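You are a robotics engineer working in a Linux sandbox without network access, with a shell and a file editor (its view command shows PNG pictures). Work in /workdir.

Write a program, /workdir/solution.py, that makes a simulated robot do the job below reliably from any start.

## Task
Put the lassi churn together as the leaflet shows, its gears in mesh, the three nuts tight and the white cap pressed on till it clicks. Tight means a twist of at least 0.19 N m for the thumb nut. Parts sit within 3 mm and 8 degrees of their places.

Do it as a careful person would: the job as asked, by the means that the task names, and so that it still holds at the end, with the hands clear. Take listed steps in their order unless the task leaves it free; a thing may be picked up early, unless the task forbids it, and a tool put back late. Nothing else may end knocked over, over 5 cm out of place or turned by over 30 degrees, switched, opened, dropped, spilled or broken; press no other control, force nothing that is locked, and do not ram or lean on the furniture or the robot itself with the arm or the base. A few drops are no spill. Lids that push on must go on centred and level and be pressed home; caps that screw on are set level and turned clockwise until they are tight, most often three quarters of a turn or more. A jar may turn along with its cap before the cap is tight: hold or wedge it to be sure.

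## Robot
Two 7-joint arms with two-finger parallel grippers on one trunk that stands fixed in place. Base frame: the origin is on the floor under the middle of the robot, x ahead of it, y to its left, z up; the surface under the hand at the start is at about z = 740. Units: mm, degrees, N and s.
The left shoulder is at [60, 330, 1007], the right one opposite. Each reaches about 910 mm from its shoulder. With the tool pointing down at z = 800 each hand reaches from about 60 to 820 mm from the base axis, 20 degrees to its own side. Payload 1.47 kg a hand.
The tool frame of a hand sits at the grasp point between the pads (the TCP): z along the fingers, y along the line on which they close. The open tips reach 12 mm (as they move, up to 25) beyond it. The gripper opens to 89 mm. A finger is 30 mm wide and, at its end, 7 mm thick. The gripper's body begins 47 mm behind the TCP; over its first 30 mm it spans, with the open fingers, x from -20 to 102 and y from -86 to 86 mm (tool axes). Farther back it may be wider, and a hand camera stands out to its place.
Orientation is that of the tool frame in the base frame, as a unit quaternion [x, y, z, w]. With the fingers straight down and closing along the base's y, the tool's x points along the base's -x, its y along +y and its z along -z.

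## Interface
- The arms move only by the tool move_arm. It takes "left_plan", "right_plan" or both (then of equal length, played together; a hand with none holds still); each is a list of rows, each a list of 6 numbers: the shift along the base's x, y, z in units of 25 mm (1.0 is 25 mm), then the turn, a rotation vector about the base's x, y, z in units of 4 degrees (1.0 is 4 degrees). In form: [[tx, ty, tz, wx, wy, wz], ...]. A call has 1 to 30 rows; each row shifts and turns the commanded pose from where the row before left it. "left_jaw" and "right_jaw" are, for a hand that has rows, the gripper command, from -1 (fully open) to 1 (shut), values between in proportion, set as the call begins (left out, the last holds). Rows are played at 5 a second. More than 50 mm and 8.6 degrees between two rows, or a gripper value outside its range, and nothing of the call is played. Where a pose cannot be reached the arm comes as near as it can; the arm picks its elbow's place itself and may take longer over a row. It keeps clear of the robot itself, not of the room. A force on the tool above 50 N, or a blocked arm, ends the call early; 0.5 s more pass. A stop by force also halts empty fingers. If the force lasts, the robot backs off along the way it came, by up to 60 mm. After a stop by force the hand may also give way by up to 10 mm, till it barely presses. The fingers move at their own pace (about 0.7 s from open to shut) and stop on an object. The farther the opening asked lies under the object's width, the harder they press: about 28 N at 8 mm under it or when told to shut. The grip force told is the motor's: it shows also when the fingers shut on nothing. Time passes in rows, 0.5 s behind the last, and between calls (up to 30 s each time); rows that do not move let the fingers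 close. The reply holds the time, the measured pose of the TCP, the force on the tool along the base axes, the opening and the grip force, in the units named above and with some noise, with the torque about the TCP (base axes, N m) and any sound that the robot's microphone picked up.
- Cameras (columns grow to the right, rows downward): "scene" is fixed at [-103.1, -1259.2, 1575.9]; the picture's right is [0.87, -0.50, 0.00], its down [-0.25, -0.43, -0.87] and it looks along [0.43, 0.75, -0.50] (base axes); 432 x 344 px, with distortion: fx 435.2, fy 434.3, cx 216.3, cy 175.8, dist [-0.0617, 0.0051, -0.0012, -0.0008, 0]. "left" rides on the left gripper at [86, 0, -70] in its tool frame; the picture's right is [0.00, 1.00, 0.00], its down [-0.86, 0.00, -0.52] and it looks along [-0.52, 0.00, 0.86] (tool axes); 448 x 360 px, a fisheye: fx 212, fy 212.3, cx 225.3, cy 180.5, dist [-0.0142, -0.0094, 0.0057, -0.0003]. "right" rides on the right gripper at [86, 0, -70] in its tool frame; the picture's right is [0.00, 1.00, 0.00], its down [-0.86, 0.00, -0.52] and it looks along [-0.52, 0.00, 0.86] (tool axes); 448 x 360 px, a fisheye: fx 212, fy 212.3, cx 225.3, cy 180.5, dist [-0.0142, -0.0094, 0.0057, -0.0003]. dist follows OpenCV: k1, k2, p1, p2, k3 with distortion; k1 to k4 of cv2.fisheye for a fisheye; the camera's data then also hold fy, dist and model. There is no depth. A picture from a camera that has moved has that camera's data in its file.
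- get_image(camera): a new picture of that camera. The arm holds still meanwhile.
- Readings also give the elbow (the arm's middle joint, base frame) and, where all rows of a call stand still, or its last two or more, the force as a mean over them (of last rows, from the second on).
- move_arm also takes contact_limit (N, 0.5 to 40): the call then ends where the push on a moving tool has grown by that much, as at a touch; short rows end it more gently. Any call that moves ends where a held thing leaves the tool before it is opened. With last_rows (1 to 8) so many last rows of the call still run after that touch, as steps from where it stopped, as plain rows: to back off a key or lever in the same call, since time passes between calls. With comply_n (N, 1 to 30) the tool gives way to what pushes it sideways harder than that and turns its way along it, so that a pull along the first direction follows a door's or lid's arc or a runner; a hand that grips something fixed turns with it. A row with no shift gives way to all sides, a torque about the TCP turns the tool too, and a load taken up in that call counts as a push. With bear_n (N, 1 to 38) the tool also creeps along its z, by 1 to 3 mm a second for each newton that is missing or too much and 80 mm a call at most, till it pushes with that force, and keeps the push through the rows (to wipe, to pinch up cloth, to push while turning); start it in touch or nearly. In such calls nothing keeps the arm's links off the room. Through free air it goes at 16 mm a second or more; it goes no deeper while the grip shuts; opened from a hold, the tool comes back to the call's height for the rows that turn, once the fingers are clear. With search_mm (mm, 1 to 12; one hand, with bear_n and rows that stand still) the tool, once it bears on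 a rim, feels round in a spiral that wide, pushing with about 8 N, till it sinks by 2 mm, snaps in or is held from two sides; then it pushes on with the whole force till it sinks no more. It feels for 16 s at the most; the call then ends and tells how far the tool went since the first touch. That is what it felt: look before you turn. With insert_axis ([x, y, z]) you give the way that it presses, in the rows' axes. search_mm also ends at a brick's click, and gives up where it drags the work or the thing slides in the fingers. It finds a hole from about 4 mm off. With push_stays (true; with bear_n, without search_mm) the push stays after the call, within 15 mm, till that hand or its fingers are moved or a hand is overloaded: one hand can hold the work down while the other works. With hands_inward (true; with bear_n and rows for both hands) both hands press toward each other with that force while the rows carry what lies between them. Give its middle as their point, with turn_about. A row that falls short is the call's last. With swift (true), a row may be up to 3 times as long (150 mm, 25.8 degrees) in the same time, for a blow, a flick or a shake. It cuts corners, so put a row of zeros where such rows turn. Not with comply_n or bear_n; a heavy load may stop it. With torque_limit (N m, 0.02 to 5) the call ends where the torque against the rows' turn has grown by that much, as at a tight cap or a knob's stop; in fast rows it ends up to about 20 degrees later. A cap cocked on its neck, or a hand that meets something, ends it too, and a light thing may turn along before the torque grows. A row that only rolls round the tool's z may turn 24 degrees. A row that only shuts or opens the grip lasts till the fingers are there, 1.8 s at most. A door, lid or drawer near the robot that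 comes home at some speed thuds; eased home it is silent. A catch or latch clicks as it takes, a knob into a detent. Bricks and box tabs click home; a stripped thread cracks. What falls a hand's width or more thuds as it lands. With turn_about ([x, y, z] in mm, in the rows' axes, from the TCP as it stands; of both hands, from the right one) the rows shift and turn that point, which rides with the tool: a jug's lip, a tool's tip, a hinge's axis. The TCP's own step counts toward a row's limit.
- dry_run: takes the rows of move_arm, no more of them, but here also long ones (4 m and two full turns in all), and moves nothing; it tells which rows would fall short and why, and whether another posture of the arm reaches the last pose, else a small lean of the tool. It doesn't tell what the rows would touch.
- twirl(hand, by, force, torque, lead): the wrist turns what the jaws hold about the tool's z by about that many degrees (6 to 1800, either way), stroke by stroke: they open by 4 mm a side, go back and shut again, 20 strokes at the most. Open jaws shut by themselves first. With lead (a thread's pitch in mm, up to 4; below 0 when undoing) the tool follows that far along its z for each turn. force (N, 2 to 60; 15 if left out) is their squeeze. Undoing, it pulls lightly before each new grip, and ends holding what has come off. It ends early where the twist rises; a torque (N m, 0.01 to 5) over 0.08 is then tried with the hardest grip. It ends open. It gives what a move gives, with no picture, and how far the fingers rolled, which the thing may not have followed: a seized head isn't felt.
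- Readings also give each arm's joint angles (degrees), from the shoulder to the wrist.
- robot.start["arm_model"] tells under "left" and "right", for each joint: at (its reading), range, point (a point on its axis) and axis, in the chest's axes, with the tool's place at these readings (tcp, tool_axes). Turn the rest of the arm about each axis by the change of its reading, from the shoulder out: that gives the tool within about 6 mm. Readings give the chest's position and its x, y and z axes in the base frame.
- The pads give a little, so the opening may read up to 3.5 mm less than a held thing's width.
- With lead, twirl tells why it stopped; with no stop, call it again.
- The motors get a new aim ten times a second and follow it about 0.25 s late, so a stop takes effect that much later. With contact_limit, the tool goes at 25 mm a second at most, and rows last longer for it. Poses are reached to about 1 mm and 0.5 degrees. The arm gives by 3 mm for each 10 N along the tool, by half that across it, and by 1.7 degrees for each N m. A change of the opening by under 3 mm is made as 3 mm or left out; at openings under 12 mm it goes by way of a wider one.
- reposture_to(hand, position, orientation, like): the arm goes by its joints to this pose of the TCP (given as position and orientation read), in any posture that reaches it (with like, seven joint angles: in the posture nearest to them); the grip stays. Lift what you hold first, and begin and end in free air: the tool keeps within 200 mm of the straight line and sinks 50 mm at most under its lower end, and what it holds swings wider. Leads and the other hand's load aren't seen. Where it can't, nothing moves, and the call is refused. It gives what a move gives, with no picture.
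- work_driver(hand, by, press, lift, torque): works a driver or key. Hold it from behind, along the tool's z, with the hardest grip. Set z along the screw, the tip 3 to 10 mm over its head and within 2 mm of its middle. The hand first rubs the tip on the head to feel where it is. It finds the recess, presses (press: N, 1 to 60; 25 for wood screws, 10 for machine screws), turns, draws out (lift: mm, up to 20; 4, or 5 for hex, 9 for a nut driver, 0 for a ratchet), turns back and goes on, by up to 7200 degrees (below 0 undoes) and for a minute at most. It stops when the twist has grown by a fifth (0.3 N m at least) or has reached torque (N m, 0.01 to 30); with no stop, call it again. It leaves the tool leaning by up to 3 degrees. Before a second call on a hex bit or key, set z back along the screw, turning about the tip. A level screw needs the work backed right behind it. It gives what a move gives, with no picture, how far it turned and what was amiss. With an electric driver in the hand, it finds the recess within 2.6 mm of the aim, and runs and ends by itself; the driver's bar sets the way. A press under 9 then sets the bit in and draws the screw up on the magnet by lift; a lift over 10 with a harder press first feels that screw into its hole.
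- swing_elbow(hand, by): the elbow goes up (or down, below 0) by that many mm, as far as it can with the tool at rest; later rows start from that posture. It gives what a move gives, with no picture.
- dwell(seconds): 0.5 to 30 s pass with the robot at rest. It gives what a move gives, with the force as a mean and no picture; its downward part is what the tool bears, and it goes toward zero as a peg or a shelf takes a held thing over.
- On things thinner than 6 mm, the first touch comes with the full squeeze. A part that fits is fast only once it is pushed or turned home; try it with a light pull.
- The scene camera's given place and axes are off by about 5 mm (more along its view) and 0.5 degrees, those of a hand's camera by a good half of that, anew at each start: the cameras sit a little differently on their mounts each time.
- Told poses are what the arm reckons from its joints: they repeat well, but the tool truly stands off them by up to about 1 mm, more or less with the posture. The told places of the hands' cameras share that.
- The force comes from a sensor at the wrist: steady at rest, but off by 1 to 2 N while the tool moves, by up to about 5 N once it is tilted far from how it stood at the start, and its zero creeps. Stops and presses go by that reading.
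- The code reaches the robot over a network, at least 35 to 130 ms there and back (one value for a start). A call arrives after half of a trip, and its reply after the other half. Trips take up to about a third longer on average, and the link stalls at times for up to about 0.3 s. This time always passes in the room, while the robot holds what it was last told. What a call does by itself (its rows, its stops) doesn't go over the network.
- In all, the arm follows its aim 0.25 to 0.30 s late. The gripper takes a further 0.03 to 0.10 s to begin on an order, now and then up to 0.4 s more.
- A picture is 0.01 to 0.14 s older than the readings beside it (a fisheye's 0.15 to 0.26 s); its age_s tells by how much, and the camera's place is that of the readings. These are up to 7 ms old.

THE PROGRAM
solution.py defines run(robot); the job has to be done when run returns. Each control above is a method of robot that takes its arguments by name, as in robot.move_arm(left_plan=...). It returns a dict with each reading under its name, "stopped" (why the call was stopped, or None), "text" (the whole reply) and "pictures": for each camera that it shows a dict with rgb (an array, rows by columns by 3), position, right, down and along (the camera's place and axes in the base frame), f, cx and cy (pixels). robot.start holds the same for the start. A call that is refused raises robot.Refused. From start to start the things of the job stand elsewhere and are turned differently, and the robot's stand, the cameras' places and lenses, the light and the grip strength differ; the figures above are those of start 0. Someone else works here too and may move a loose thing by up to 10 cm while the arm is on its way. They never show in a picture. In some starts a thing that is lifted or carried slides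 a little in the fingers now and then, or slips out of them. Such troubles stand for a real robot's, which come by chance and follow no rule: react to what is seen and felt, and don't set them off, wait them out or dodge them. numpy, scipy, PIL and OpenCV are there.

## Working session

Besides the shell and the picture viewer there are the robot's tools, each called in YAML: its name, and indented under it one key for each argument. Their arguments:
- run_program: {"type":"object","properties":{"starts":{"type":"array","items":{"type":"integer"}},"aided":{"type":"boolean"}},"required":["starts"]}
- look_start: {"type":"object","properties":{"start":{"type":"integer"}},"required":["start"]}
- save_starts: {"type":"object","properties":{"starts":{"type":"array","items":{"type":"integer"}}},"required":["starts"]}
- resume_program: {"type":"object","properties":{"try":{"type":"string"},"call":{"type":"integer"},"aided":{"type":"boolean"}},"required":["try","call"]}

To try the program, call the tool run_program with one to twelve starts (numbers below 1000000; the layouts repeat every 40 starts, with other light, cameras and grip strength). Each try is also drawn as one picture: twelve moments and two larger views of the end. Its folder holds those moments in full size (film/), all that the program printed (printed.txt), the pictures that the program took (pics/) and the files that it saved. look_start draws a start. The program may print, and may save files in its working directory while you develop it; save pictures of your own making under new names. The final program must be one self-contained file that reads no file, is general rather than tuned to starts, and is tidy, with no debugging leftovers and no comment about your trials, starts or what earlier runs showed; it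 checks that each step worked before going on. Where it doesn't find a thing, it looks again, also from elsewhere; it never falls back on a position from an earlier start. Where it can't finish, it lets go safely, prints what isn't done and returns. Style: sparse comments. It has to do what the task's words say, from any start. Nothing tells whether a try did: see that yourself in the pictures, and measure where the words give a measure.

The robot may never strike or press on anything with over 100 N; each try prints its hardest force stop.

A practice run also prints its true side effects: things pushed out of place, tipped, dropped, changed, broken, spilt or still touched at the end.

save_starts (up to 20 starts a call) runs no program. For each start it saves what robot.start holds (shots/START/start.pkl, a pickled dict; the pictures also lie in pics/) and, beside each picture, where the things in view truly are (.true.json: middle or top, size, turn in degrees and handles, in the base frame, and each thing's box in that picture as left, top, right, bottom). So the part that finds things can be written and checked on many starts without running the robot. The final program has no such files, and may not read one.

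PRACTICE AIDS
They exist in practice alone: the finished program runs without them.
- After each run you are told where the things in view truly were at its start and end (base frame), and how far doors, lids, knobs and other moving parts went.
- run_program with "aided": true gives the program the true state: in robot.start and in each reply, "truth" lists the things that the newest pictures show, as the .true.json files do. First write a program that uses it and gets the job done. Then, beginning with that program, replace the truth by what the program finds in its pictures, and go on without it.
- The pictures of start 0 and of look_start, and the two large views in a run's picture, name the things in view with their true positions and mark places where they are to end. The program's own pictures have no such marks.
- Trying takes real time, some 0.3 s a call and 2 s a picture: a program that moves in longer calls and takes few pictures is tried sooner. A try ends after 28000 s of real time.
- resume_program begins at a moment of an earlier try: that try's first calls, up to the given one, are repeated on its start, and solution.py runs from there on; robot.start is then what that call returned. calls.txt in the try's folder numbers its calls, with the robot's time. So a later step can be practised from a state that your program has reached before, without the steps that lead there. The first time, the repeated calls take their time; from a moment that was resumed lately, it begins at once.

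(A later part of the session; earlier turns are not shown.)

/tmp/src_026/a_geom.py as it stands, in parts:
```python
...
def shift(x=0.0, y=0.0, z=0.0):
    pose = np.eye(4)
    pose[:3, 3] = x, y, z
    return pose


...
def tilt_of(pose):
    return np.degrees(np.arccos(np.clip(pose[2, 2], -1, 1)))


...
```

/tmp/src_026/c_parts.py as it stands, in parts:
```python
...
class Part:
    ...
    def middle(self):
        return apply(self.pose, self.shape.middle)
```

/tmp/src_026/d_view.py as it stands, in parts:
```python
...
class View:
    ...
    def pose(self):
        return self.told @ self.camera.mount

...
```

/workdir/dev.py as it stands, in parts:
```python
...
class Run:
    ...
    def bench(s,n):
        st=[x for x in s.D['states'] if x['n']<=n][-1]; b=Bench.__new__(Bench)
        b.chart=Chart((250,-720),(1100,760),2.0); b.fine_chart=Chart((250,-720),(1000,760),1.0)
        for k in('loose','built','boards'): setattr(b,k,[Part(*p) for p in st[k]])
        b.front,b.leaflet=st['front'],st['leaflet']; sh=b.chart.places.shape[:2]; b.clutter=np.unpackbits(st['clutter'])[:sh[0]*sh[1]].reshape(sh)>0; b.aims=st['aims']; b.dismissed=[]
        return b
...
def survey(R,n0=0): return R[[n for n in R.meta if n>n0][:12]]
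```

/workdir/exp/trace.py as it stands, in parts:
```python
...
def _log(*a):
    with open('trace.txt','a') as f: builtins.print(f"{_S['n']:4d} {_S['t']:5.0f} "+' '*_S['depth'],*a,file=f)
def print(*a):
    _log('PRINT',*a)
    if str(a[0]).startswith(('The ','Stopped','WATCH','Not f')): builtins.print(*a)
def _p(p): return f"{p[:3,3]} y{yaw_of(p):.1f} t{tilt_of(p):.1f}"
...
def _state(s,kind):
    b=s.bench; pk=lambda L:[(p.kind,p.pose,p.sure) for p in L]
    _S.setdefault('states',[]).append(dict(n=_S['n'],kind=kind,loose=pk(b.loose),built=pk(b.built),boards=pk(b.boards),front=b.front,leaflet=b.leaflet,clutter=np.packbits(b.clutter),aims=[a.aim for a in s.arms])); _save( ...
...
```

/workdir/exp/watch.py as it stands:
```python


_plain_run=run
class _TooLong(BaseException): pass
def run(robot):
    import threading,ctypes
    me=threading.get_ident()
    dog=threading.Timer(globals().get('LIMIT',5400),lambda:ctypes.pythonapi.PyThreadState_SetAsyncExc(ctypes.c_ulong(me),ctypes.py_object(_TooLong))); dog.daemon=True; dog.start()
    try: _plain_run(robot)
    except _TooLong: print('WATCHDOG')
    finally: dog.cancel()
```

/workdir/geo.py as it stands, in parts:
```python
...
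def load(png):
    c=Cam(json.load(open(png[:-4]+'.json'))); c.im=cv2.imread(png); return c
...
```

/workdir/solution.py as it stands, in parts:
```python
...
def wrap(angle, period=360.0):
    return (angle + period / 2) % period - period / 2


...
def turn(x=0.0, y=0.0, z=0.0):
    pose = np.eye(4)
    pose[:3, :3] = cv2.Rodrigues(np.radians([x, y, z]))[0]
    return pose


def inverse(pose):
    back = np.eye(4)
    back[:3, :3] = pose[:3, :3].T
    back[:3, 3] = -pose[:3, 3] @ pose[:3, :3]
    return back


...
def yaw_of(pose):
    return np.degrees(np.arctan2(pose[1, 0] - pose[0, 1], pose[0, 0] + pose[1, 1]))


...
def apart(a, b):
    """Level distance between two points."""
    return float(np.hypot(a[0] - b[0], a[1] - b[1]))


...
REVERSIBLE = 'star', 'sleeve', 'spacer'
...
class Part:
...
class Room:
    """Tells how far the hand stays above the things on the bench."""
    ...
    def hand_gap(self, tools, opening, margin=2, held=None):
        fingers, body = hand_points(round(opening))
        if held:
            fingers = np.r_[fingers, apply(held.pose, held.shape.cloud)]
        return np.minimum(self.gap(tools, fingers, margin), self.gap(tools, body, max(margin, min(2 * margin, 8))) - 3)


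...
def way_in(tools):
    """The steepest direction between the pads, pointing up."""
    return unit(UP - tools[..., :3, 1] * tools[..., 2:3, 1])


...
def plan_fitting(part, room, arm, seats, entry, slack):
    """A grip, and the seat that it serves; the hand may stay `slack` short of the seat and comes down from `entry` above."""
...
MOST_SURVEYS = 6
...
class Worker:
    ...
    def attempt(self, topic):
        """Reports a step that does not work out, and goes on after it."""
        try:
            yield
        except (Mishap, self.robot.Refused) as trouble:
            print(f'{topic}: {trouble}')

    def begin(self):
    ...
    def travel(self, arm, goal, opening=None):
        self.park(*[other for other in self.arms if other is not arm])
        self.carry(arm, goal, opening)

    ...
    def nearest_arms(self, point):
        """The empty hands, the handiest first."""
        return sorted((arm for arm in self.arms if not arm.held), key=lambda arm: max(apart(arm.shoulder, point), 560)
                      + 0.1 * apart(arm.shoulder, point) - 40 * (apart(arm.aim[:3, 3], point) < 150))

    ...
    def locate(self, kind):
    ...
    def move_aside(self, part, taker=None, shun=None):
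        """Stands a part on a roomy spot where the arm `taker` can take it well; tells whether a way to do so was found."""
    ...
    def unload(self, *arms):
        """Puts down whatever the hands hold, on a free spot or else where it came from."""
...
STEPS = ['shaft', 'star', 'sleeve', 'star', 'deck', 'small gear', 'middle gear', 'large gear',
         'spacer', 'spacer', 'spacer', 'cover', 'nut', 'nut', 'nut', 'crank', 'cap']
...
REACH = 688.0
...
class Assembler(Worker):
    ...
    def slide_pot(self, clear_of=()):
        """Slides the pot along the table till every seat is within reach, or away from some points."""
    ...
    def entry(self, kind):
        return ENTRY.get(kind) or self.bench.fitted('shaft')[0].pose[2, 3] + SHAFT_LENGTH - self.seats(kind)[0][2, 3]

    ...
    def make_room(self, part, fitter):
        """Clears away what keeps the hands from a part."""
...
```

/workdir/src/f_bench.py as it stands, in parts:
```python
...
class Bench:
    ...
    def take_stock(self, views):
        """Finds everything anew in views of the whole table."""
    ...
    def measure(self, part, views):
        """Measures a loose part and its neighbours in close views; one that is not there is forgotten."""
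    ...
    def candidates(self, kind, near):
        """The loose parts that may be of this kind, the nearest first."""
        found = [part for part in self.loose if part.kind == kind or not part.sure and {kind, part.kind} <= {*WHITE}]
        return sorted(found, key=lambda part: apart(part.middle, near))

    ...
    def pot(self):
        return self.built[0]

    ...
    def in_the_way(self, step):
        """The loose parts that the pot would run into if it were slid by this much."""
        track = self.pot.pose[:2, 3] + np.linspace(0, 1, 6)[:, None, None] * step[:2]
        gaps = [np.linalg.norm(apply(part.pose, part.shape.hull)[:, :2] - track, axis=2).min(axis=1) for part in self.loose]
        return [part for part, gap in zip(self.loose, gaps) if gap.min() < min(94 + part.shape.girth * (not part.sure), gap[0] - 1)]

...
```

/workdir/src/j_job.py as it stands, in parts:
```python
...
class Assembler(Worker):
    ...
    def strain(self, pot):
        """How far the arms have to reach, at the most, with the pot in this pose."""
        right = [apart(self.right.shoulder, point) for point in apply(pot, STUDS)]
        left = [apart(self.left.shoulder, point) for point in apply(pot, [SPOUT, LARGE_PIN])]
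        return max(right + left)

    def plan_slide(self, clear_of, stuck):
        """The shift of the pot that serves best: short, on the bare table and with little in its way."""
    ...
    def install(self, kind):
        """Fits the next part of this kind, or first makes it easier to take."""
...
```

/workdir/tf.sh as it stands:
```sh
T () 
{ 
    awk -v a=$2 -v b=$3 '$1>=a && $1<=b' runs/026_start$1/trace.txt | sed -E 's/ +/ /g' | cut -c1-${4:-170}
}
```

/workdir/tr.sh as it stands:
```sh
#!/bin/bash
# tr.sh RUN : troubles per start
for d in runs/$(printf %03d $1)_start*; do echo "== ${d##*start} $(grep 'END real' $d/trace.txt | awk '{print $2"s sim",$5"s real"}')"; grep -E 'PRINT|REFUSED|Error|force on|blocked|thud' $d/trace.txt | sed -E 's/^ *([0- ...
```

```bash
cd /workdir && cat > t_tmp.py <<'E'
from dev import *
class Rb: start=pickle.load(open('shots/25/start.pkl','rb')); Refused=ValueError
def job(R,n):
    J=Assembler(Rb()); J.bench=R.bench(n)
    J.pick_up=lambda arm,part,grip: print('  pick',arm.side,grip.width,(part.pose@grip.hold)[:3,3],'tool z',(part.pose@grip.hold)[:3,2])
    J.set_down=lambda arm,goal: print('  set',goal[:3,3],tilt_of(goal))
    J.fit_held=lambda arm,seat: print('  fit')
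    return J
if sys.argv[1]=='0':
    R=Run('26:90'); J=job(R,41); B=J.bench
    cap=B.candidates('sleeve',np.array([574,4,0]))[0]; B.measure(cap,R[[45,48]])
    for stuck in [],[cap]:
        s=J.plan_slide((),stuck); print(s,J.strain(shift(*s)@B.pot.pose),[p.kind for p in B.in_the_way(s)])
    for d in '26:43','26:46','26:51','25:66','25:65','25:60','21:58':
        R=Run(d); J=job(R,R.D['states'][0]['n']); B=J.bench
        s=J.plan_slide((),B.candidates('shaft',B.pot.middle)); print(d,s,round(J.strain(B.pot.pose)),round(J.strain(shift(*s)@B.pot.pose)),[p.kind for p in B.in_the_way(s)])
else:
    R=Run('26:48'); J=job(R,237); B=J.bench
    J.locate=lambda kind:B.candidates(kind,B.pot.middle)[0]
    J.install('small gear')
    R=Run('26:51'); J=job(R,265); B=J.bench
    B.loose=[p for p in B.loose if p.kind!='small gear']
    for n0 in 286,336,416:
        B.loose=[p for p in B.loose if p.kind!='small gear']
        B.take_stock(survey(R,n0)[:12]); print([(p.kind,p.middle.round()) for p in B.loose if p.kind=='small gear'])
E
export OMP_NUM_THREADS=1 OPENBLAS_NUM_THREADS=1; (timeout 400 python t_tmp.py 0 & timeout 400 python t_tmp.py 1; wait) 2>&1 | tail -40
```

```text
[-40 -40   0] 682.1454693873334 ['cap']
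[-80   0   0] 679.2169718843992 ['crank']
26:43 [-70 -40   0] 756 677 []
26:46 [-80 -30   0] 754 677 []
26:51 [-50 -30   0] 735 678 []
25:66 [-120  -20    0] 790 680 ['crank']
25:65 [-100  -30    0] 780 679 ['crank']
25:60 [-90 -40   0] 775 678 []
21:58 [-110  -30    0] 828 725 []
  pick right 34.6 [ 323.19 -257.36  774.33] tool z [ 0.23 -0.28 -0.93]
  set [366.   68.  743.8] 12.500000000000002
[('small gear', array([618.,  57., 836.]))]
[('small gear', array([618.,  59., 837.]))]
[('small gear', array([617.,  58., 836.]))]
```

```bash
cd /workdir; grep slide_pot runs/021_start58/trace.txt; cat > exp/dry.py <<'E'


# ---- dev: inspects and plans every part; only awkward ones are really handled
LIMIT=2100
class _Planned(BaseException): pass
def _dry_work(self):
    self.begin()
    bench=self.bench; pot=bench.pot
    pot.pose=min((pot.pose,pot.pose@turn(z=180)),key=lambda pose:max(self.strain(pose),REACH-15)+0.05*abs(wrap(yaw_of(pose)+90)))
    done,virtual=[],[]
    cands=bench.candidates
    bench.candidates=lambda kind,near:[p for p in cands(kind,near) if all(apart(p.middle,q)>10 for q in done)]
    def install(kind):
        part=self.locate(kind)
        bench.built+= [Part(k,pot.pose@p) for k,p in virtual]
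        gone=[p for p in bench.loose if any(apart(p.middle,q)<10 for q in done)]
        try:
            seats,room,plan=self.seats(kind),Room(bench,[part]+gone),None
            for choice in [seats[:1],seats] if kind=='crank' else [seats]:
                for arm in self.nearest_arms(part.middle):
                    if not plan:
                        plan=plan_fitting(part,room,arm,choice,self.entry(kind),4 if kind in REVERSIBLE else 0); taker=arm
        finally: del bench.built[1:]
        _log('DRY',kind,_p(part.pose),plan and taker.side)
        if plan:
            tool=part.pose@plan[0].approach
            if tilt_of(part.pose)>8 or part.middle[0]<380 or apart(taker.shoulder,part.middle)>660:
                self.travel(taker,shift(*26*way_in(tool))@tool,plan[0].opening) if Room(bench,[part]).hand_gap(shift(*26*way_in(tool))@tool,89)>2 else None
            virtual.append((kind,inverse(pot.pose)@plan[1])); done.append(part.middle)
            raise _Planned
        fitter=min(self.arms,key=lambda arm:apart(arm.shoulder,part.middle)+1e3*(apart(arm.shoulder,seats[0][:3,3])>REACH+10))
        if not self.move_aside(part,fitter): self.make_room(part,fitter)
    for kind in STEPS:
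        _log('see_through ======== ',_state(self,kind))
        self.focus,self.surveys=bench.boards[0].middle,MOST_SURVEYS-2
        bench.dismissed,self.left.barred,self.right.barred=[],[],[]
        try:
            for _ in range(6):
                with self.attempt(kind):
                    self.unload()
                    if self.strain(pot.pose)>self.accepted_strain: self.slide_pot()
                    install(kind)
                if self.surveys>=MOST_SURVEYS: break
            print('Stopped: DRYFAIL',kind)
            bench.built+=[Part(k,pot.pose@p) for k,p in virtual]; virtual.append((kind,inverse(pot.pose)@self.seats(kind)[0])); del bench.built[1:]
        except _Planned: pass
Assembler.work=_dry_work
Assembler.to_do=lambda s:[]
E
./build.sh exp/trace.py exp/dry.py exp/watch.py; python -c "
import solution"; cat build.sh; rm -rf /tmp/src_027; cp -r src /tmp/src_027
```

```text
#!/bin/bash
# build.sh [extra files...]
cd /workdir; cat src/[a-y]_*.py "$@" > solution.py; python3 -m py_compile solution.py
```

run_program:
  starts: [15,16,19,21,22,23,27,28,29,30]
  aided: true

```text
start 15: the program ran to its end; ended at 712 s after 374 calls; force stops 0; side effects: none; picture: runs/027_start15/film.png
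truly, at the start (base frame, mm): churn pot middle [633.0, 20.0, 788.0], turned -92.0 degrees; whisk shaft middle [710.0, -170.0, 801.0], turned -90.0 degrees; whisk star middle [794.0, -280.0, 747.0], turned 50.0 degrees; whisk star middle [798.0, -394.0, 747.0], turned -144.0 degrees; whisk sleeve middle [662.0, -167.0, 758.0], turned 32.0 degrees; gear deck middle [672.0, 290.0, 772.0], turned -90.0 degrees; small gear middle [481.0, -405.0, 757.0], turned -45.0 degrees; middle gear middle [620.0, -299.0, 757.0], turned 79.0 degrees; large gear middle [610.0, -397.0, 776.0], turned 26.0 degrees; cover spacer middle [538.0, -258.0, 758.0], turned -175.0 degrees; cover spacer middle [447.0, -314.0, 758.0], turned -39.0 degrees; cover spacer middle [620.0, -128.0, 758.0], turned 4.0 degrees; gear cover middle [481.0, 348.0, 766.0], turned -88.0 degrees; churn crank middle [439.0, 87.0, 756.0], turned 18.0 degrees; thumb nut middle [466.0, -118.0, 751.0], turned -30.0 degrees; thumb nut middle [542.0, -404.0, 757.0], turned -10.0 degrees
truly, at the end (base frame, mm): churn pot middle [607.0, 6.0, 789.0], turned -91.0 degrees; whisk shaft middle [710.0, -170.0, 801.0], turned -90.0 degrees; whisk star middle [489.0, -202.0, 757.0], turned 12.0 degrees; whisk star middle [798.0, -394.0, 747.0], turned -144.0 degrees; whisk sleeve middle [662.0, -167.0, 758.0], turned 32.0 degrees; gear deck middle [672.0, 290.0, 772.0], turned -90.0 degrees; small gear middle [481.0, -405.0, 757.0], turned -45.0 degrees; middle gear middle [620.0, -299.0, 757.0], turned 79.0 degrees; large gear middle [610.0, -397.0, 776.0], turned 26.0 degrees; cover spacer middle [538.0, -258.0, 758.0], turned -175.0 degrees; cover spacer middle [447.0, -314.0, 758.0], turned -39.0 degrees; gear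 cover middle [481.0, 348.0, 766.0], turned -88.0 degrees; churn crank middle [439.0, 87.0, 756.0], turned 18.0 degrees; thumb nut middle [598.0, -214.0, 757.0], turned -47.0 degrees; thumb nut middle [542.0, -404.0, 757.0], turned -10.0 degrees; thumb nut middle [521.0, -130.0, 757.0], turned -50.0 degrees
The churn is put together.

start 16: the program ran to its end; ended at 380 s after 218 calls; force stops 0; side effects: none; picture: runs/027_start16/film.png
truly, at the start (base frame, mm): churn pot middle [576.0, 15.0, 788.0], turned 169.0 degrees; whisk shaft middle [660.0, -170.0, 801.0], turned -90.0 degrees; whisk star middle [755.0, -273.0, 747.0], turned 2.0 degrees; whisk star middle [747.0, -382.0, 747.0], turned 54.0 degrees; whisk sleeve middle [485.0, -382.0, 758.0], turned -98.0 degrees; gear deck middle [608.0, 312.0, 772.0], turned -88.0 degrees; small gear middle [461.0, -176.0, 757.0], turned -102.0 degrees; middle gear middle [525.0, -154.0, 757.0], turned 90.0 degrees; large gear middle [563.0, -362.0, 776.0], turned -14.0 degrees; cover spacer middle [463.0, -317.0, 758.0], turned -157.0 degrees; cover spacer middle [412.0, -314.0, 758.0], turned 41.0 degrees; cover spacer middle [590.0, -297.0, 758.0], turned -134.0 degrees; gear cover middle [427.0, 443.0, 762.0], turned -171.0 degrees; churn crank middle [423.0, 190.0, 769.0], turned 62.0 degrees; thumb nut middle [375.0, -259.0, 749.0], turned -57.0 degrees; thumb nut middle [480.0, -237.0, 757.0], turned -23.0 degrees
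truly, at the end (base frame, mm): churn pot middle [576.0, 15.0, 788.0], turned 169.0 degrees; whisk shaft middle [660.0, -170.0, 801.0], turned -90.0 degrees; whisk star middle [780.0, -334.0, 747.0], turned -1.0 degrees; whisk star middle [747.0, -382.0, 747.0], turned 54.0 degrees; whisk sleeve middle [485.0, -382.0, 758.0], turned -98.0 degrees; gear deck middle [608.0, 312.0, 772.0], turned -88.0 degrees; small gear middle [461.0, -176.0, 757.0], turned -102.0 degrees; middle gear middle [525.0, -154.0, 757.0], turned 90.0 degrees; large gear middle [563.0, -362.0, 776.0], turned -14.0 degrees; cover spacer middle [463.0, -317.0, 758.0], turned -157.0 degrees; cover spacer middle [412.0, -314.0, 758.0], turned 41.0 degrees; cover spacer middle [590.0, -297.0, 758.0], turned -134.0 degrees; gear cover middle [427.0, 443.0, 762.0], turned -171.0 degrees; churn crank middle [423.0, 190.0, 769.0], turned 62.0 degrees; thumb nut middle [412.0, -90.0, 747.0], turned -96.0 degrees; thumb nut middle [480.0, -237.0, 757.0], turned -23.0 degrees
The churn is put together.

start 19: the program ran to its end; ended at 382 s after 206 calls; force stops 0; side effects: none; picture: runs/027_start19/film.png
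truly, at the start (base frame, mm): churn pot middle [508.0, 109.0, 788.0], turned -19.0 degrees; whisk shaft middle [660.0, -70.0, 801.0], turned -90.0 degrees; whisk star middle [760.0, -192.0, 747.0], turned -157.0 degrees; whisk star middle [649.0, -278.0, 757.0], turned 7.0 degrees; whisk sleeve middle [503.0, -248.0, 758.0], turned 162.0 degrees; gear deck middle [617.0, 396.0, 772.0], turned -92.0 degrees; small gear middle [592.0, -45.0, 757.0], turned -42.0 degrees; middle gear middle [401.0, -87.0, 757.0], turned 75.0 degrees; large gear middle [370.0, -292.0, 772.0], turned -99.0 degrees; cover spacer middle [590.0, -232.0, 758.0], turned 78.0 degrees; cover spacer middle [523.0, -290.0, 758.0], turned -94.0 degrees; cover spacer middle [505.0, -203.0, 758.0], turned 58.0 degrees; gear cover middle [424.0, 538.0, 762.0], turned 79.0 degrees; churn crank middle [492.0, 294.0, 766.0], turned 85.0 degrees; thumb nut middle [437.0, -235.0, 757.0], turned 90.0 degrees; thumb nut middle [536.0, -84.0, 757.0], turned -103.0 degrees
truly, at the end (base frame, mm): churn pot middle [508.0, 109.0, 788.0], turned -19.0 degrees; whisk shaft middle [660.0, -70.0, 801.0], turned -90.0 degrees; whisk star middle [760.0, -192.0, 747.0], turned -157.0 degrees; whisk star middle [649.0, -278.0, 757.0], turned 7.0 degrees; whisk sleeve middle [503.0, -248.0, 758.0], turned 162.0 degrees; gear deck middle [617.0, 396.0, 772.0], turned -92.0 degrees; middle gear middle [401.0, -87.0, 757.0], turned 75.0 degrees; large gear middle [370.0, -292.0, 772.0], turned -99.0 degrees; cover spacer middle [590.0, -232.0, 758.0], turned 78.0 degrees; cover spacer middle [523.0, -290.0, 758.0], turned -94.0 degrees; cover spacer middle [505.0, -203.0, 758.0], turned 58.0 degrees; gear cover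 middle [424.0, 538.0, 762.0], turned 79.0 degrees; churn crank middle [492.0, 294.0, 766.0], turned 85.0 degrees; thumb nut middle [437.0, -235.0, 757.0], turned 90.0 degrees; thumb nut middle [536.0, -84.0, 757.0], turned -103.0 degrees; thumb nut middle [480.0, -121.0, 757.0], turned -177.0 degrees
The churn is put together.

start 21: the program ran to its end; ended at 816 s after 418 calls; force stops 0; side effects: none; picture: runs/027_start21/film.png
truly, at the start (base frame, mm): churn pot middle [730.0, 114.0, 788.0], turned -96.0 degrees; whisk shaft middle [810.0, -70.0, 801.0], turned -90.0 degrees; whisk star middle [907.0, -239.0, 747.0], turned 82.0 degrees; whisk star middle [803.0, -269.0, 757.0], turned 96.0 degrees; whisk sleeve middle [565.0, -174.0, 758.0], turned 159.0 degrees; gear deck middle [758.0, 392.0, 772.0], turned -89.0 degrees; small gear middle [526.0, -115.0, 753.0], turned 149.0 degrees; middle gear middle [700.0, -169.0, 757.0], turned -61.0 degrees; large gear middle [717.0, -270.0, 776.0], turned 31.0 degrees; cover spacer middle [578.0, -222.0, 758.0], turned -87.0 degrees; cover spacer middle [760.0, -58.0, 758.0], turned -97.0 degrees; cover spacer middle [543.0, -47.0, 758.0], turned 89.0 degrees; gear cover middle [540.0, 505.0, 762.0], turned -68.0 degrees; churn crank middle [560.0, 206.0, 756.0], turned 21.0 degrees; thumb nut middle [545.0, -293.0, 757.0], turned -73.0 degrees; thumb nut middle [642.0, -274.0, 757.0], turned 125.0 degrees
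truly, at the end (base frame, mm): churn pot middle [616.0, 69.0, 789.0], turned -95.0 degrees; whisk shaft middle [810.0, -70.0, 801.0], turned -90.0 degrees; whisk star middle [598.0, -125.0, 757.0], turned 142.0 degrees; whisk star middle [803.0, -269.0, 757.0], turned 96.0 degrees; whisk sleeve middle [565.0, -174.0, 758.0], turned 159.0 degrees; gear deck middle [758.0, 392.0, 772.0], turned -89.0 degrees; small gear middle [526.0, -115.0, 753.0], turned 149.0 degrees; middle gear middle [700.0, -169.0, 757.0], turned -61.0 degrees; large gear middle [717.0, -270.0, 776.0], turned 31.0 degrees; cover spacer middle [578.0, -222.0, 758.0], turned -87.0 degrees; cover spacer middle [610.0, -347.0, 748.0], turned -36.0 degrees; gear cover middle [540.0, 505.0, 762.0], turned -68.0 degrees; churn crank middle [618.0, 355.0, 766.0], turned 21.0 degrees; thumb nut middle [545.0, -293.0, 757.0], turned -73.0 degrees; thumb nut middle [590.0, -71.0, 757.0], turned -54.0 degrees; thumb nut middle [657.0, -56.0, 757.0], turned -21.0 degrees
The churn is put together.

start 22: the program ran to its end; ended at 458 s after 261 calls; force stops 0; side effects: none; picture: runs/027_start22/film.png
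truly, at the start (base frame, mm): churn pot middle [636.0, 105.0, 788.0], turned -89.0 degrees; whisk shaft middle [710.0, -70.0, 801.0], turned -90.0 degrees; whisk star middle [719.0, -165.0, 757.0], turned 38.0 degrees; whisk star middle [783.0, -303.0, 752.0], turned -96.0 degrees; whisk sleeve middle [575.0, -183.0, 758.0], turned 87.0 degrees; gear deck middle [656.0, 432.0, 772.0], turned -91.0 degrees; small gear middle [630.0, -70.0, 757.0], turned -90.0 degrees; middle gear middle [630.0, -150.0, 757.0], turned -90.0 degrees; large gear middle [625.0, -250.0, 776.0], turned -90.0 degrees; cover spacer middle [427.0, -281.0, 748.0], turned -21.0 degrees; cover spacer middle [588.0, -27.0, 758.0], turned 174.0 degrees; cover spacer middle [561.0, -300.0, 758.0], turned 164.0 degrees; gear cover middle [474.0, 549.0, 768.0], turned 158.0 degrees; churn crank middle [455.0, 319.0, 766.0], turned -99.0 degrees; thumb nut middle [506.0, -109.0, 757.0], turned -29.0 degrees; thumb nut middle [436.0, -150.0, 757.0], turned 58.0 degrees
truly, at the end (base frame, mm): churn pot middle [529.0, 98.0, 789.0], turned -89.0 degrees; whisk shaft middle [710.0, -70.0, 801.0], turned -90.0 degrees; whisk star middle [719.0, -165.0, 757.0], turned 38.0 degrees; whisk star middle [498.0, -191.0, 757.0], turned -96.0 degrees; whisk sleeve middle [575.0, -183.0, 758.0], turned 87.0 degrees; gear deck middle [656.0, 432.0, 772.0], turned -91.0 degrees; middle gear middle [630.0, -150.0, 757.0], turned -90.0 degrees; large gear middle [625.0, -250.0, 776.0], turned -90.0 degrees; cover spacer middle [458.0, -291.0, 758.0], turned -21.0 degrees; cover spacer middle [561.0, -300.0, 758.0], turned 164.0 degrees; gear cover middle [474.0, 549.0, 768.0], turned 158.0 degrees; churn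 crank middle [455.0, 319.0, 766.0], turned -99.0 degrees; thumb nut middle [506.0, -109.0, 757.0], turned -29.0 degrees; thumb nut middle [436.0, -150.0, 757.0], turned 58.0 degrees; thumb nut middle [526.0, -260.0, 757.0], turned -14.0 degrees; crank cap middle [569.0, -115.0, 758.0], turned 39.0 degrees
The churn is put together.

start 23: the program ran to its end; ended at 389 s after 216 calls; force stops 0; side effects: none; picture: runs/027_start23/film.png
truly, at the start (base frame, mm): churn pot middle [564.0, 47.0, 788.0], turned -91.0 degrees; whisk shaft middle [660.0, -120.0, 801.0], turned -90.0 degrees; whisk star middle [657.0, -188.0, 757.0], turned 156.0 degrees; whisk star middle [673.0, -293.0, 757.0], turned -106.0 degrees; whisk sleeve middle [504.0, -302.0, 758.0], turned -37.0 degrees; gear deck middle [622.0, 340.0, 772.0], turned -90.0 degrees; small gear middle [372.0, -265.0, 752.0], turned -52.0 degrees; middle gear middle [555.0, -216.0, 757.0], turned 169.0 degrees; large gear middle [565.0, -137.0, 776.0], turned -2.0 degrees; cover spacer middle [382.0, -63.0, 748.0], turned -125.0 degrees; cover spacer middle [505.0, -341.0, 758.0], turned 116.0 degrees; cover spacer middle [609.0, -341.0, 758.0], turned 55.0 degrees; gear cover middle [424.0, 456.0, 767.0], turned 0.0 degrees; churn crank middle [410.0, 195.0, 762.0], turned -106.0 degrees; thumb nut middle [448.0, -160.0, 757.0], turned -54.0 degrees; thumb nut middle [427.0, -258.0, 757.0], turned -91.0 degrees
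truly, at the end (base frame, mm): churn pot middle [564.0, 47.0, 788.0], turned -91.0 degrees; whisk shaft middle [660.0, -120.0, 801.0], turned -90.0 degrees; whisk star middle [657.0, -188.0, 757.0], turned 156.0 degrees; whisk star middle [673.0, -293.0, 757.0], turned -106.0 degrees; whisk sleeve middle [504.0, -302.0, 758.0], turned -37.0 degrees; gear deck middle [622.0, 340.0, 772.0], turned -90.0 degrees; small gear middle [559.0, -288.0, 757.0], turned -149.0 degrees; middle gear middle [555.0, -216.0, 757.0], turned 169.0 degrees; large gear middle [565.0, -137.0, 776.0], turned -2.0 degrees; cover spacer middle [382.0, -63.0, 748.0], turned -125.0 degrees; cover spacer middle [505.0, -341.0, 758.0], turned 116.0 degrees; cover spacer middle [609.0, -341.0, 758.0], turned 55.0 degrees; gear cover middle [424.0, 456.0, 767.0], turned 0.0 degrees; churn crank middle [410.0, 195.0, 762.0], turned -106.0 degrees; thumb nut middle [448.0, -160.0, 757.0], turned -54.0 degrees; thumb nut middle [413.0, -189.0, 757.0], turned -86.0 degrees
The churn is put together.

start 27: the program ran to its end; ended at 491 s after 262 calls; force stops 0; side effects: none; picture: runs/027_start27/film.png
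truly, at the start (base frame, mm): churn pot middle [588.0, 158.0, 788.0], turned -88.0 degrees; whisk shaft middle [660.0, -20.0, 801.0], turned -90.0 degrees; whisk star middle [660.0, -105.0, 757.0], turned -90.0 degrees; whisk star middle [752.0, -234.0, 747.0], turned -125.0 degrees; whisk sleeve middle [498.0, -232.0, 758.0], turned -174.0 degrees; gear deck middle [606.0, 447.0, 772.0], turned -92.0 degrees; small gear middle [380.0, -119.0, 755.0], turned -159.0 degrees; middle gear middle [441.0, -1.0, 757.0], turned 68.0 degrees; large gear middle [575.0, -200.0, 776.0], turned -90.0 degrees; cover spacer middle [492.0, -153.0, 758.0], turned 6.0 degrees; cover spacer middle [608.0, -34.0, 758.0], turned 42.0 degrees; cover spacer middle [393.0, -188.0, 758.0], turned -132.0 degrees; gear cover middle [389.0, 501.0, 766.0], turned -43.0 degrees; churn crank middle [386.0, 294.0, 761.0], turned 38.0 degrees; thumb nut middle [469.0, -84.0, 757.0], turned -175.0 degrees; thumb nut middle [572.0, 14.0, 757.0], turned 168.0 degrees
truly, at the end (base frame, mm): churn pot middle [503.0, 130.0, 789.0], turned -87.0 degrees; whisk shaft middle [660.0, -20.0, 801.0], turned -90.0 degrees; whisk star middle [660.0, -105.0, 757.0], turned -90.0 degrees; whisk star middle [752.0, -234.0, 747.0], turned -125.0 degrees; whisk sleeve middle [498.0, -232.0, 758.0], turned -174.0 degrees; gear deck middle [606.0, 447.0, 772.0], turned -92.0 degrees; small gear middle [380.0, -119.0, 755.0], turned -159.0 degrees; middle gear middle [441.0, -1.0, 757.0], turned 68.0 degrees; large gear middle [575.0, -200.0, 776.0], turned -90.0 degrees; cover spacer middle [492.0, -153.0, 758.0], turned 6.0 degrees; cover spacer middle [608.0, -34.0, 758.0], turned 43.0 degrees; cover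 spacer middle [393.0, -188.0, 758.0], turned -132.0 degrees; gear cover middle [389.0, 501.0, 766.0], turned -43.0 degrees; churn crank middle [386.0, 294.0, 761.0], turned 38.0 degrees; thumb nut middle [469.0, -84.0, 757.0], turned -175.0 degrees; thumb nut middle [572.0, 14.0, 757.0], turned 169.0 degrees
The churn is put together.

start 28: the program ran to its end; ended at 409 s after 230 calls; force stops 0; side effects: none; picture: runs/027_start28/film.png
truly, at the start (base frame, mm): churn pot middle [615.0, -39.0, 788.0], turned -90.0 degrees; whisk shaft middle [660.0, -220.0, 801.0], turned -90.0 degrees; whisk star middle [743.0, -319.0, 747.0], turned -53.0 degrees; whisk star middle [674.0, -441.0, 757.0], turned 115.0 degrees; whisk sleeve middle [491.0, -180.0, 758.0], turned -176.0 degrees; gear deck middle [606.0, 272.0, 772.0], turned -90.0 degrees; small gear middle [598.0, -188.0, 757.0], turned -60.0 degrees; middle gear middle [377.0, -219.0, 754.0], turned -158.0 degrees; large gear middle [573.0, -308.0, 776.0], turned 78.0 degrees; cover spacer middle [501.0, -303.0, 758.0], turned -2.0 degrees; cover spacer middle [547.0, -210.0, 758.0], turned -103.0 degrees; cover spacer middle [373.0, -271.0, 748.0], turned -65.0 degrees; gear cover middle [445.0, 347.0, 766.0], turned -90.0 degrees; churn crank middle [391.0, -71.0, 756.0], turned -73.0 degrees; thumb nut middle [456.0, -313.0, 757.0], turned 95.0 degrees; thumb nut middle [467.0, -259.0, 757.0], turned -75.0 degrees
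truly, at the end (base frame, mm): churn pot middle [615.0, -39.0, 788.0], turned -90.0 degrees; whisk shaft middle [660.0, -220.0, 801.0], turned -90.0 degrees; whisk star middle [743.0, -319.0, 747.0], turned -53.0 degrees; whisk star middle [674.0, -441.0, 757.0], turned 115.0 degrees; whisk sleeve middle [491.0, -180.0, 758.0], turned -176.0 degrees; gear deck middle [606.0, 272.0, 772.0], turned -90.0 degrees; small gear middle [598.0, -188.0, 757.0], turned -60.0 degrees; middle gear middle [377.0, -219.0, 754.0], turned -158.0 degrees; large gear middle [573.0, -308.0, 776.0], turned 78.0 degrees; cover spacer middle [501.0, -303.0, 758.0], turned -2.0 degrees; cover spacer middle [373.0, -271.0, 748.0], turned -65.0 degrees; gear cover middle [445.0, 347.0, 766.0], turned -90.0 degrees; churn crank middle [391.0, -71.0, 756.0], turned -73.0 degrees; thumb nut middle [456.0, -313.0, 757.0], turned 95.0 degrees; thumb nut middle [467.0, -259.0, 757.0], turned -75.0 degrees; thumb nut middle [412.0, 47.0, 747.0], turned 86.0 degrees
The churn is put together.

start 29: the program ran to its end; ended at 763 s after 405 calls; force stops 0; side effects: none; picture: runs/027_start29/film.png
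truly, at the start (base frame, mm): churn pot middle [710.0, 162.0, 788.0], turned -95.0 degrees; whisk shaft middle [753.0, -26.0, 801.0], turned -91.0 degrees; whisk star middle [829.0, -124.0, 747.0], turned -59.0 degrees; whisk star middle [832.0, -216.0, 747.0], turned -63.0 degrees; whisk sleeve middle [542.0, -116.0, 758.0], turned -115.0 degrees; gear deck middle [720.0, 438.0, 772.0], turned -90.0 degrees; small gear middle [531.0, 10.0, 757.0], turned 42.0 degrees; middle gear middle [619.0, -98.0, 757.0], turned 109.0 degrees; large gear middle [501.0, -214.0, 776.0], turned -51.0 degrees; cover spacer middle [594.0, 16.0, 758.0], turned 100.0 degrees; cover spacer middle [680.0, -228.0, 758.0], turned -120.0 degrees; cover spacer middle [635.0, -249.0, 758.0], turned 103.0 degrees; gear cover middle [550.0, 525.0, 766.0], turned -1.0 degrees; churn crank middle [554.0, 356.0, 766.0], turned 153.0 degrees; thumb nut middle [483.0, -53.0, 757.0], turned -178.0 degrees; thumb nut middle [639.0, -173.0, 757.0], turned 85.0 degrees
truly, at the end (base frame, mm): churn pot middle [569.0, 128.0, 789.0], turned -92.0 degrees; whisk star middle [727.0, -150.0, 757.0], turned -59.0 degrees; whisk star middle [740.0, -226.0, 757.0], turned -43.0 degrees; whisk sleeve middle [542.0, -116.0, 758.0], turned -115.0 degrees; gear deck middle [720.0, 438.0, 772.0], turned -90.0 degrees; small gear middle [531.0, 10.0, 757.0], turned 42.0 degrees; large gear middle [501.0, -214.0, 776.0], turned -51.0 degrees; cover spacer middle [594.0, 16.0, 758.0], turned 100.0 degrees; cover spacer middle [680.0, -228.0, 758.0], turned -120.0 degrees; cover spacer middle [635.0, -249.0, 758.0], turned 103.0 degrees; gear cover middle [550.0, 525.0, 766.0], turned -1.0 degrees; churn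 crank middle [523.0, 420.0, 766.0], turned 135.0 degrees; thumb nut middle [483.0, -53.0, 757.0], turned -178.0 degrees; thumb nut middle [556.0, -53.0, 757.0], turned 105.0 degrees; crank cap middle [627.0, -27.0, 758.0], turned -112.0 degrees; deck board middle [648.0, 438.0, 749.0], turned -90.0 degrees
The churn is put together.

start 30: the program ran to its end; ended at 410 s after 234 calls; force stops 0; side effects: none; picture: runs/027_start30/film.png
truly, at the start (base frame, mm): churn pot middle [554.0, 11.0, 788.0], turned -91.0 degrees; whisk shaft middle [610.0, -170.0, 801.0], turned -90.0 degrees; whisk star middle [681.0, -262.0, 752.0], turned 101.0 degrees; whisk star middle [636.0, -380.0, 757.0], turned -100.0 degrees; whisk sleeve middle [397.0, -329.0, 758.0], turned 106.0 degrees; gear deck middle [563.0, 308.0, 772.0], turned -89.0 degrees; small gear middle [361.0, -116.0, 753.0], turned -31.0 degrees; middle gear middle [329.0, -359.0, 755.0], turned -90.0 degrees; large gear middle [525.0, -350.0, 776.0], turned -90.0 degrees; cover spacer middle [480.0, -157.0, 758.0], turned -19.0 degrees; cover spacer middle [513.0, -191.0, 758.0], turned -152.0 degrees; cover spacer middle [383.0, -408.0, 758.0], turned -31.0 degrees; gear cover middle [347.0, 247.0, 758.0], turned -24.0 degrees; churn crank middle [384.0, 79.0, 756.0], turned 8.0 degrees; thumb nut middle [343.0, -259.0, 757.0], turned 119.0 degrees; thumb nut middle [503.0, -271.0, 757.0], turned -13.0 degrees
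truly, at the end (base frame, mm): churn pot middle [554.0, 11.0, 788.0], turned -91.0 degrees; whisk shaft middle [610.0, -170.0, 801.0], turned -90.0 degrees; whisk star middle [681.0, -262.0, 752.0], turned 101.0 degrees; whisk star middle [636.0, -380.0, 757.0], turned -100.0 degrees; whisk sleeve middle [397.0, -329.0, 758.0], turned 106.0 degrees; gear deck middle [563.0, 308.0, 772.0], turned -89.0 degrees; small gear middle [361.0, -116.0, 753.0], turned -31.0 degrees; middle gear middle [407.0, -198.0, 757.0], turned -89.0 degrees; large gear middle [525.0, -350.0, 776.0], turned -90.0 degrees; cover spacer middle [480.0, -157.0, 758.0], turned -19.0 degrees; cover spacer middle [513.0, -191.0, 758.0], turned -152.0 degrees; cover spacer middle [383.0, -408.0, 758.0], turned -31.0 degrees; gear cover middle [347.0, 247.0, 758.0], turned -24.0 degrees; churn crank middle [384.0, 79.0, 756.0], turned 8.0 degrees; thumb nut middle [343.0, -259.0, 757.0], turned 119.0 degrees; thumb nut middle [503.0, -271.0, 757.0], turned -13.0 degrees
The churn is put together.
```

```bash
cd /workdir; sed -i 's/026/027/' tf.sh; ./tr.sh 27 | grep -v "put together"; for d in runs/027_start*; do echo "== ${d##*start}"; grep -E "DRY.*(None|t[1-9][0-9]+\.)|survey =>|slide_pot|take (left|right)" $d/trace.txt | sed -E 's/ +/ /g; s/hold.*w([0-9])/w\1/' | cut -c1-110; done
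```

```text
== 15 712s sim 1015s real
  92 star: the star is no longer where it was
== 16 380s sim 654s real
== 19 382s sim 626s real
== 21 816s sim 1124s real
  59 shaft: the pot is no longer where it was
  95 shaft: the pot has been moved
== 22 458s sim 711s real
== 23 389s sim 675s real
== 27 491s sim 712s real
== 28 409s sim 664s real
== 29 763s sim 1036s real
== 30 410s sim 659s real
== 15
 40 56 slide_pot (714.2683428091198, ())
 47 96 take left pot [561.3 -16.9 832.6] h-62 t0 skew -0 w4 o20
 65 124 slide_pot => [606.3 7. 740. ] y-91.8 t0.0
 87 164 DRY star [ 794.6 -279.9 740. ] y50.4 t0.0 None
 87 164 take right star [ 817.1 -298.5 770.3] h140 t15 skew 0 w6.4 o22.4
 127 242 DRY star [ 891.5 -300.5 740. ] y51.7 t0.0 None
 127 242 take right star [ 888.3 -300.9 770.8] h-173 t35 skew -0 w26.5 o42.5
 240 425 DRY nut [ 466.1 -125.1 746. ] y5.5 t61.8 None
 240 425 take right nut [ 464.4 -109.7 773.3] h82 t37 skew 0 w24.5 o40.5
 315 574 survey => [('star', [798.0, -395.0]), ('small gear', [481.0, -406.0]), ('middle gear', [620.0, -300.0
 323 614 DRY cap [ 403.9 -211.8 753.7] y-73.5 t175.3 None
 323 614 take right cap [ 394.5 -198. 767.6] h128 t61 skew 0 w17.8 o33.8
 348 660 DRY cap [ 515.4 -335.6 757.6] y10.9 t84.8 None
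 348 660 take right cap [ 507.9 -319.7 780.4] h-73 t8 skew -0 w17.8 o33.8
== 16
 146 258 DRY cover [389.9 433. 754.3] y-171.1 t13.4 left
 164 284 DRY nut [ 378.7 -260. 742.1] y-10.9 t23.6 None
 164 284 take right nut [ 362.9 -260.6 769.5] h-176 t4 skew -0 w24.5 o40.5
== 19
 118 218 DRY large gear [ 377.8 -291.4 748.3] y80.6 t15.8 left
 156 294 DRY cover [428.7 574.3 746.4] y79.1 t11.1 left
== 21
 40 48 slide_pot (850.3312573752733, ())
 54 106 take left pot [657.3 81.8 832.6] h-66 t0 skew 0 w4 o20
 59 117 slide_pot (849.11816773297, ())
 95 195 survey => [('star', [908.0, -238.0]), ('star', [804.0, -270.0]), ('small gear', [528.0, -116.0]), ('mi
 95 195 slide_pot (878.0572633094639, ())
 105 246 take left pot [702.9 74.8 832.6] h-80 t0 skew 0 w4 o20
 124 279 slide_pot => [614.3 69.8 740. ] y-94.5 t0.0
 176 376 DRY star [ 908.2 -238.4 740. ] y82.7 t0.0 None
 176 376 take right star [ 905.3 -238.1 767.7] h173 t40 skew -0 w58 o74
 223 462 DRY small gear [ 529. -115.8 746.6] y151.9 t23.6 right
 260 525 DRY spacer [760.7 -57.4 750. ] y-2.6 t0.0 None
 260 525 take right spacer [760.9 -57.3 779.9] h-153 t10 skew 0 w16 o32
 317 626 DRY nut [ 642.4 -274.5 750. ] y-2.4 t0.0 None
 317 626 take right nut [ 642.5 -272.8 778.8] h88 t5 skew 0 w24.5 o40.5
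 380 741 DRY crank [525.5 193.1 740. ] y21.0 t6.2 None
 380 741 take left crank [592.8 218.2 772. ] h-84 t6 skew 0 w19 o35
== 22
 40 55 slide_pot (766.2034436893312, ())
 47 94 take left pot [556.2 104.1 832.6] h-89 t0 skew -0 w4 o20
 65 123 slide_pot => [529.2 97.9 740. ] y-89.0 t0.0
 104 197 DRY star [ 782.2 -302.4 744.6] y-6.0 t10.1 None
 104 197 take right star [ 783.5 -302.5 766.3] h174 t0 skew 0 w58 o74
 184 328 DRY spacer [ 427.6 -280.8 740. ] y1.6 t0.0 None
 184 328 take right spacer [ 413.6 -281.2 768. ] h-178 t0 skew -0 w16 o32
 214 370 DRY cover [441.2 562. 753.1] y157.9 t10.0 left
== 23
 90 166 DRY small gear [ 374.9 -265.4 746.3] y130.2 t21.1 None
 90 166 take right small gear [ 362. -265.4 771.2] h167 t6 skew 0 w34.6 o50.6
 158 281 DRY cover [462.2 455.4 758.4] y-0.7 t16.8 left
 201 352 DRY crank [419.5 232.1 752.9] y-105.8 t15.7 left
== 27
 40 51 slide_pot (763.5108771981434, ())
 47 90 take left pot [510.5 134.6 832.6] h-73 t0 skew 0 w4 o20
 65 118 slide_pot => [502.6 129.4 740. ] y-87.8 t0.0
 131 230 DRY small gear [ 384.1 -118.8 748.4] y17.4 t33.3 right
 215 397 DRY nut [385.3 18.2 747.2] y12.7 t52.5 None
 215 397 take left nut [369.5 26.7 772.9] h-31 t8 skew 0 w24.5 o40.5
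== 28
 113 206 DRY middle gear [ 378.7 -219.3 747.2] y20.5 t22.2 left
 190 340 DRY nut [ 377.8 -382.4 741.8] y-5.8 t23.3 None
 190 340 take right nut [ 365.7 -382.2 771.2] h175 t7 skew 0 w24.5 o40.5
== 29
 40 51 slide_pot (860.0097792654738, ())
 55 108 take left pot [631. 150.8 832.6] h-80 t0 skew -0 w4 o20
 74 140 slide_pot => [563.8 129. 740. ] y-95.0 t0.0
 96 178 DRY star [ 828.8 -124.5 740. ] y31.0 t0.0 None
 96 178 take right star [ 832.5 -122.3 767.4] h-149 t20 skew -0 w58 o74
 139 244 DRY star [ 832. -216.8 740. ] y27.3 t0.0 None
 139 244 take right star [ 831.1 -217.4 766.6] h-153 t15 skew 0 w58 o74
 271 505 survey => [('small gear', [532.0, 11.0]), ('middle gear', [620.0, -98.0]), ('large gear', [501.0, -21
 278 544 slide_pot (777.796980756705, ())
 288 570 take left pot [554. 133.6 832.6] h-94 t0 skew 0 w4 o20
 306 599 slide_pot => [569. 129.8 740. ] y-93.0 t0.0
 324 627 DRY nut [ 638.5 -173.1 750. ] y-7.1 t0.0 None
 324 627 take right nut [ 638.5 -173.1 777.4] h83 t0 skew 0 w24.5 o40.5
 371 696 DRY crank [585.9 340.4 748.9] y152.5 t5.0 None
 371 696 take left crank [522.7 373. 782.3] h-88 t5 skew -0 w19 o35
== 30
 103 190 DRY small gear [ 360.8 -119.3 746.7] y146.6 t25.9 right
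 115 209 DRY middle gear [ 331.1 -359.4 748.7] y-0.2 t23.6 None
 115 209 take right middle gear [ 318.8 -359. 773.4] h166 t6 skew 0 w40.4 o56.4
```

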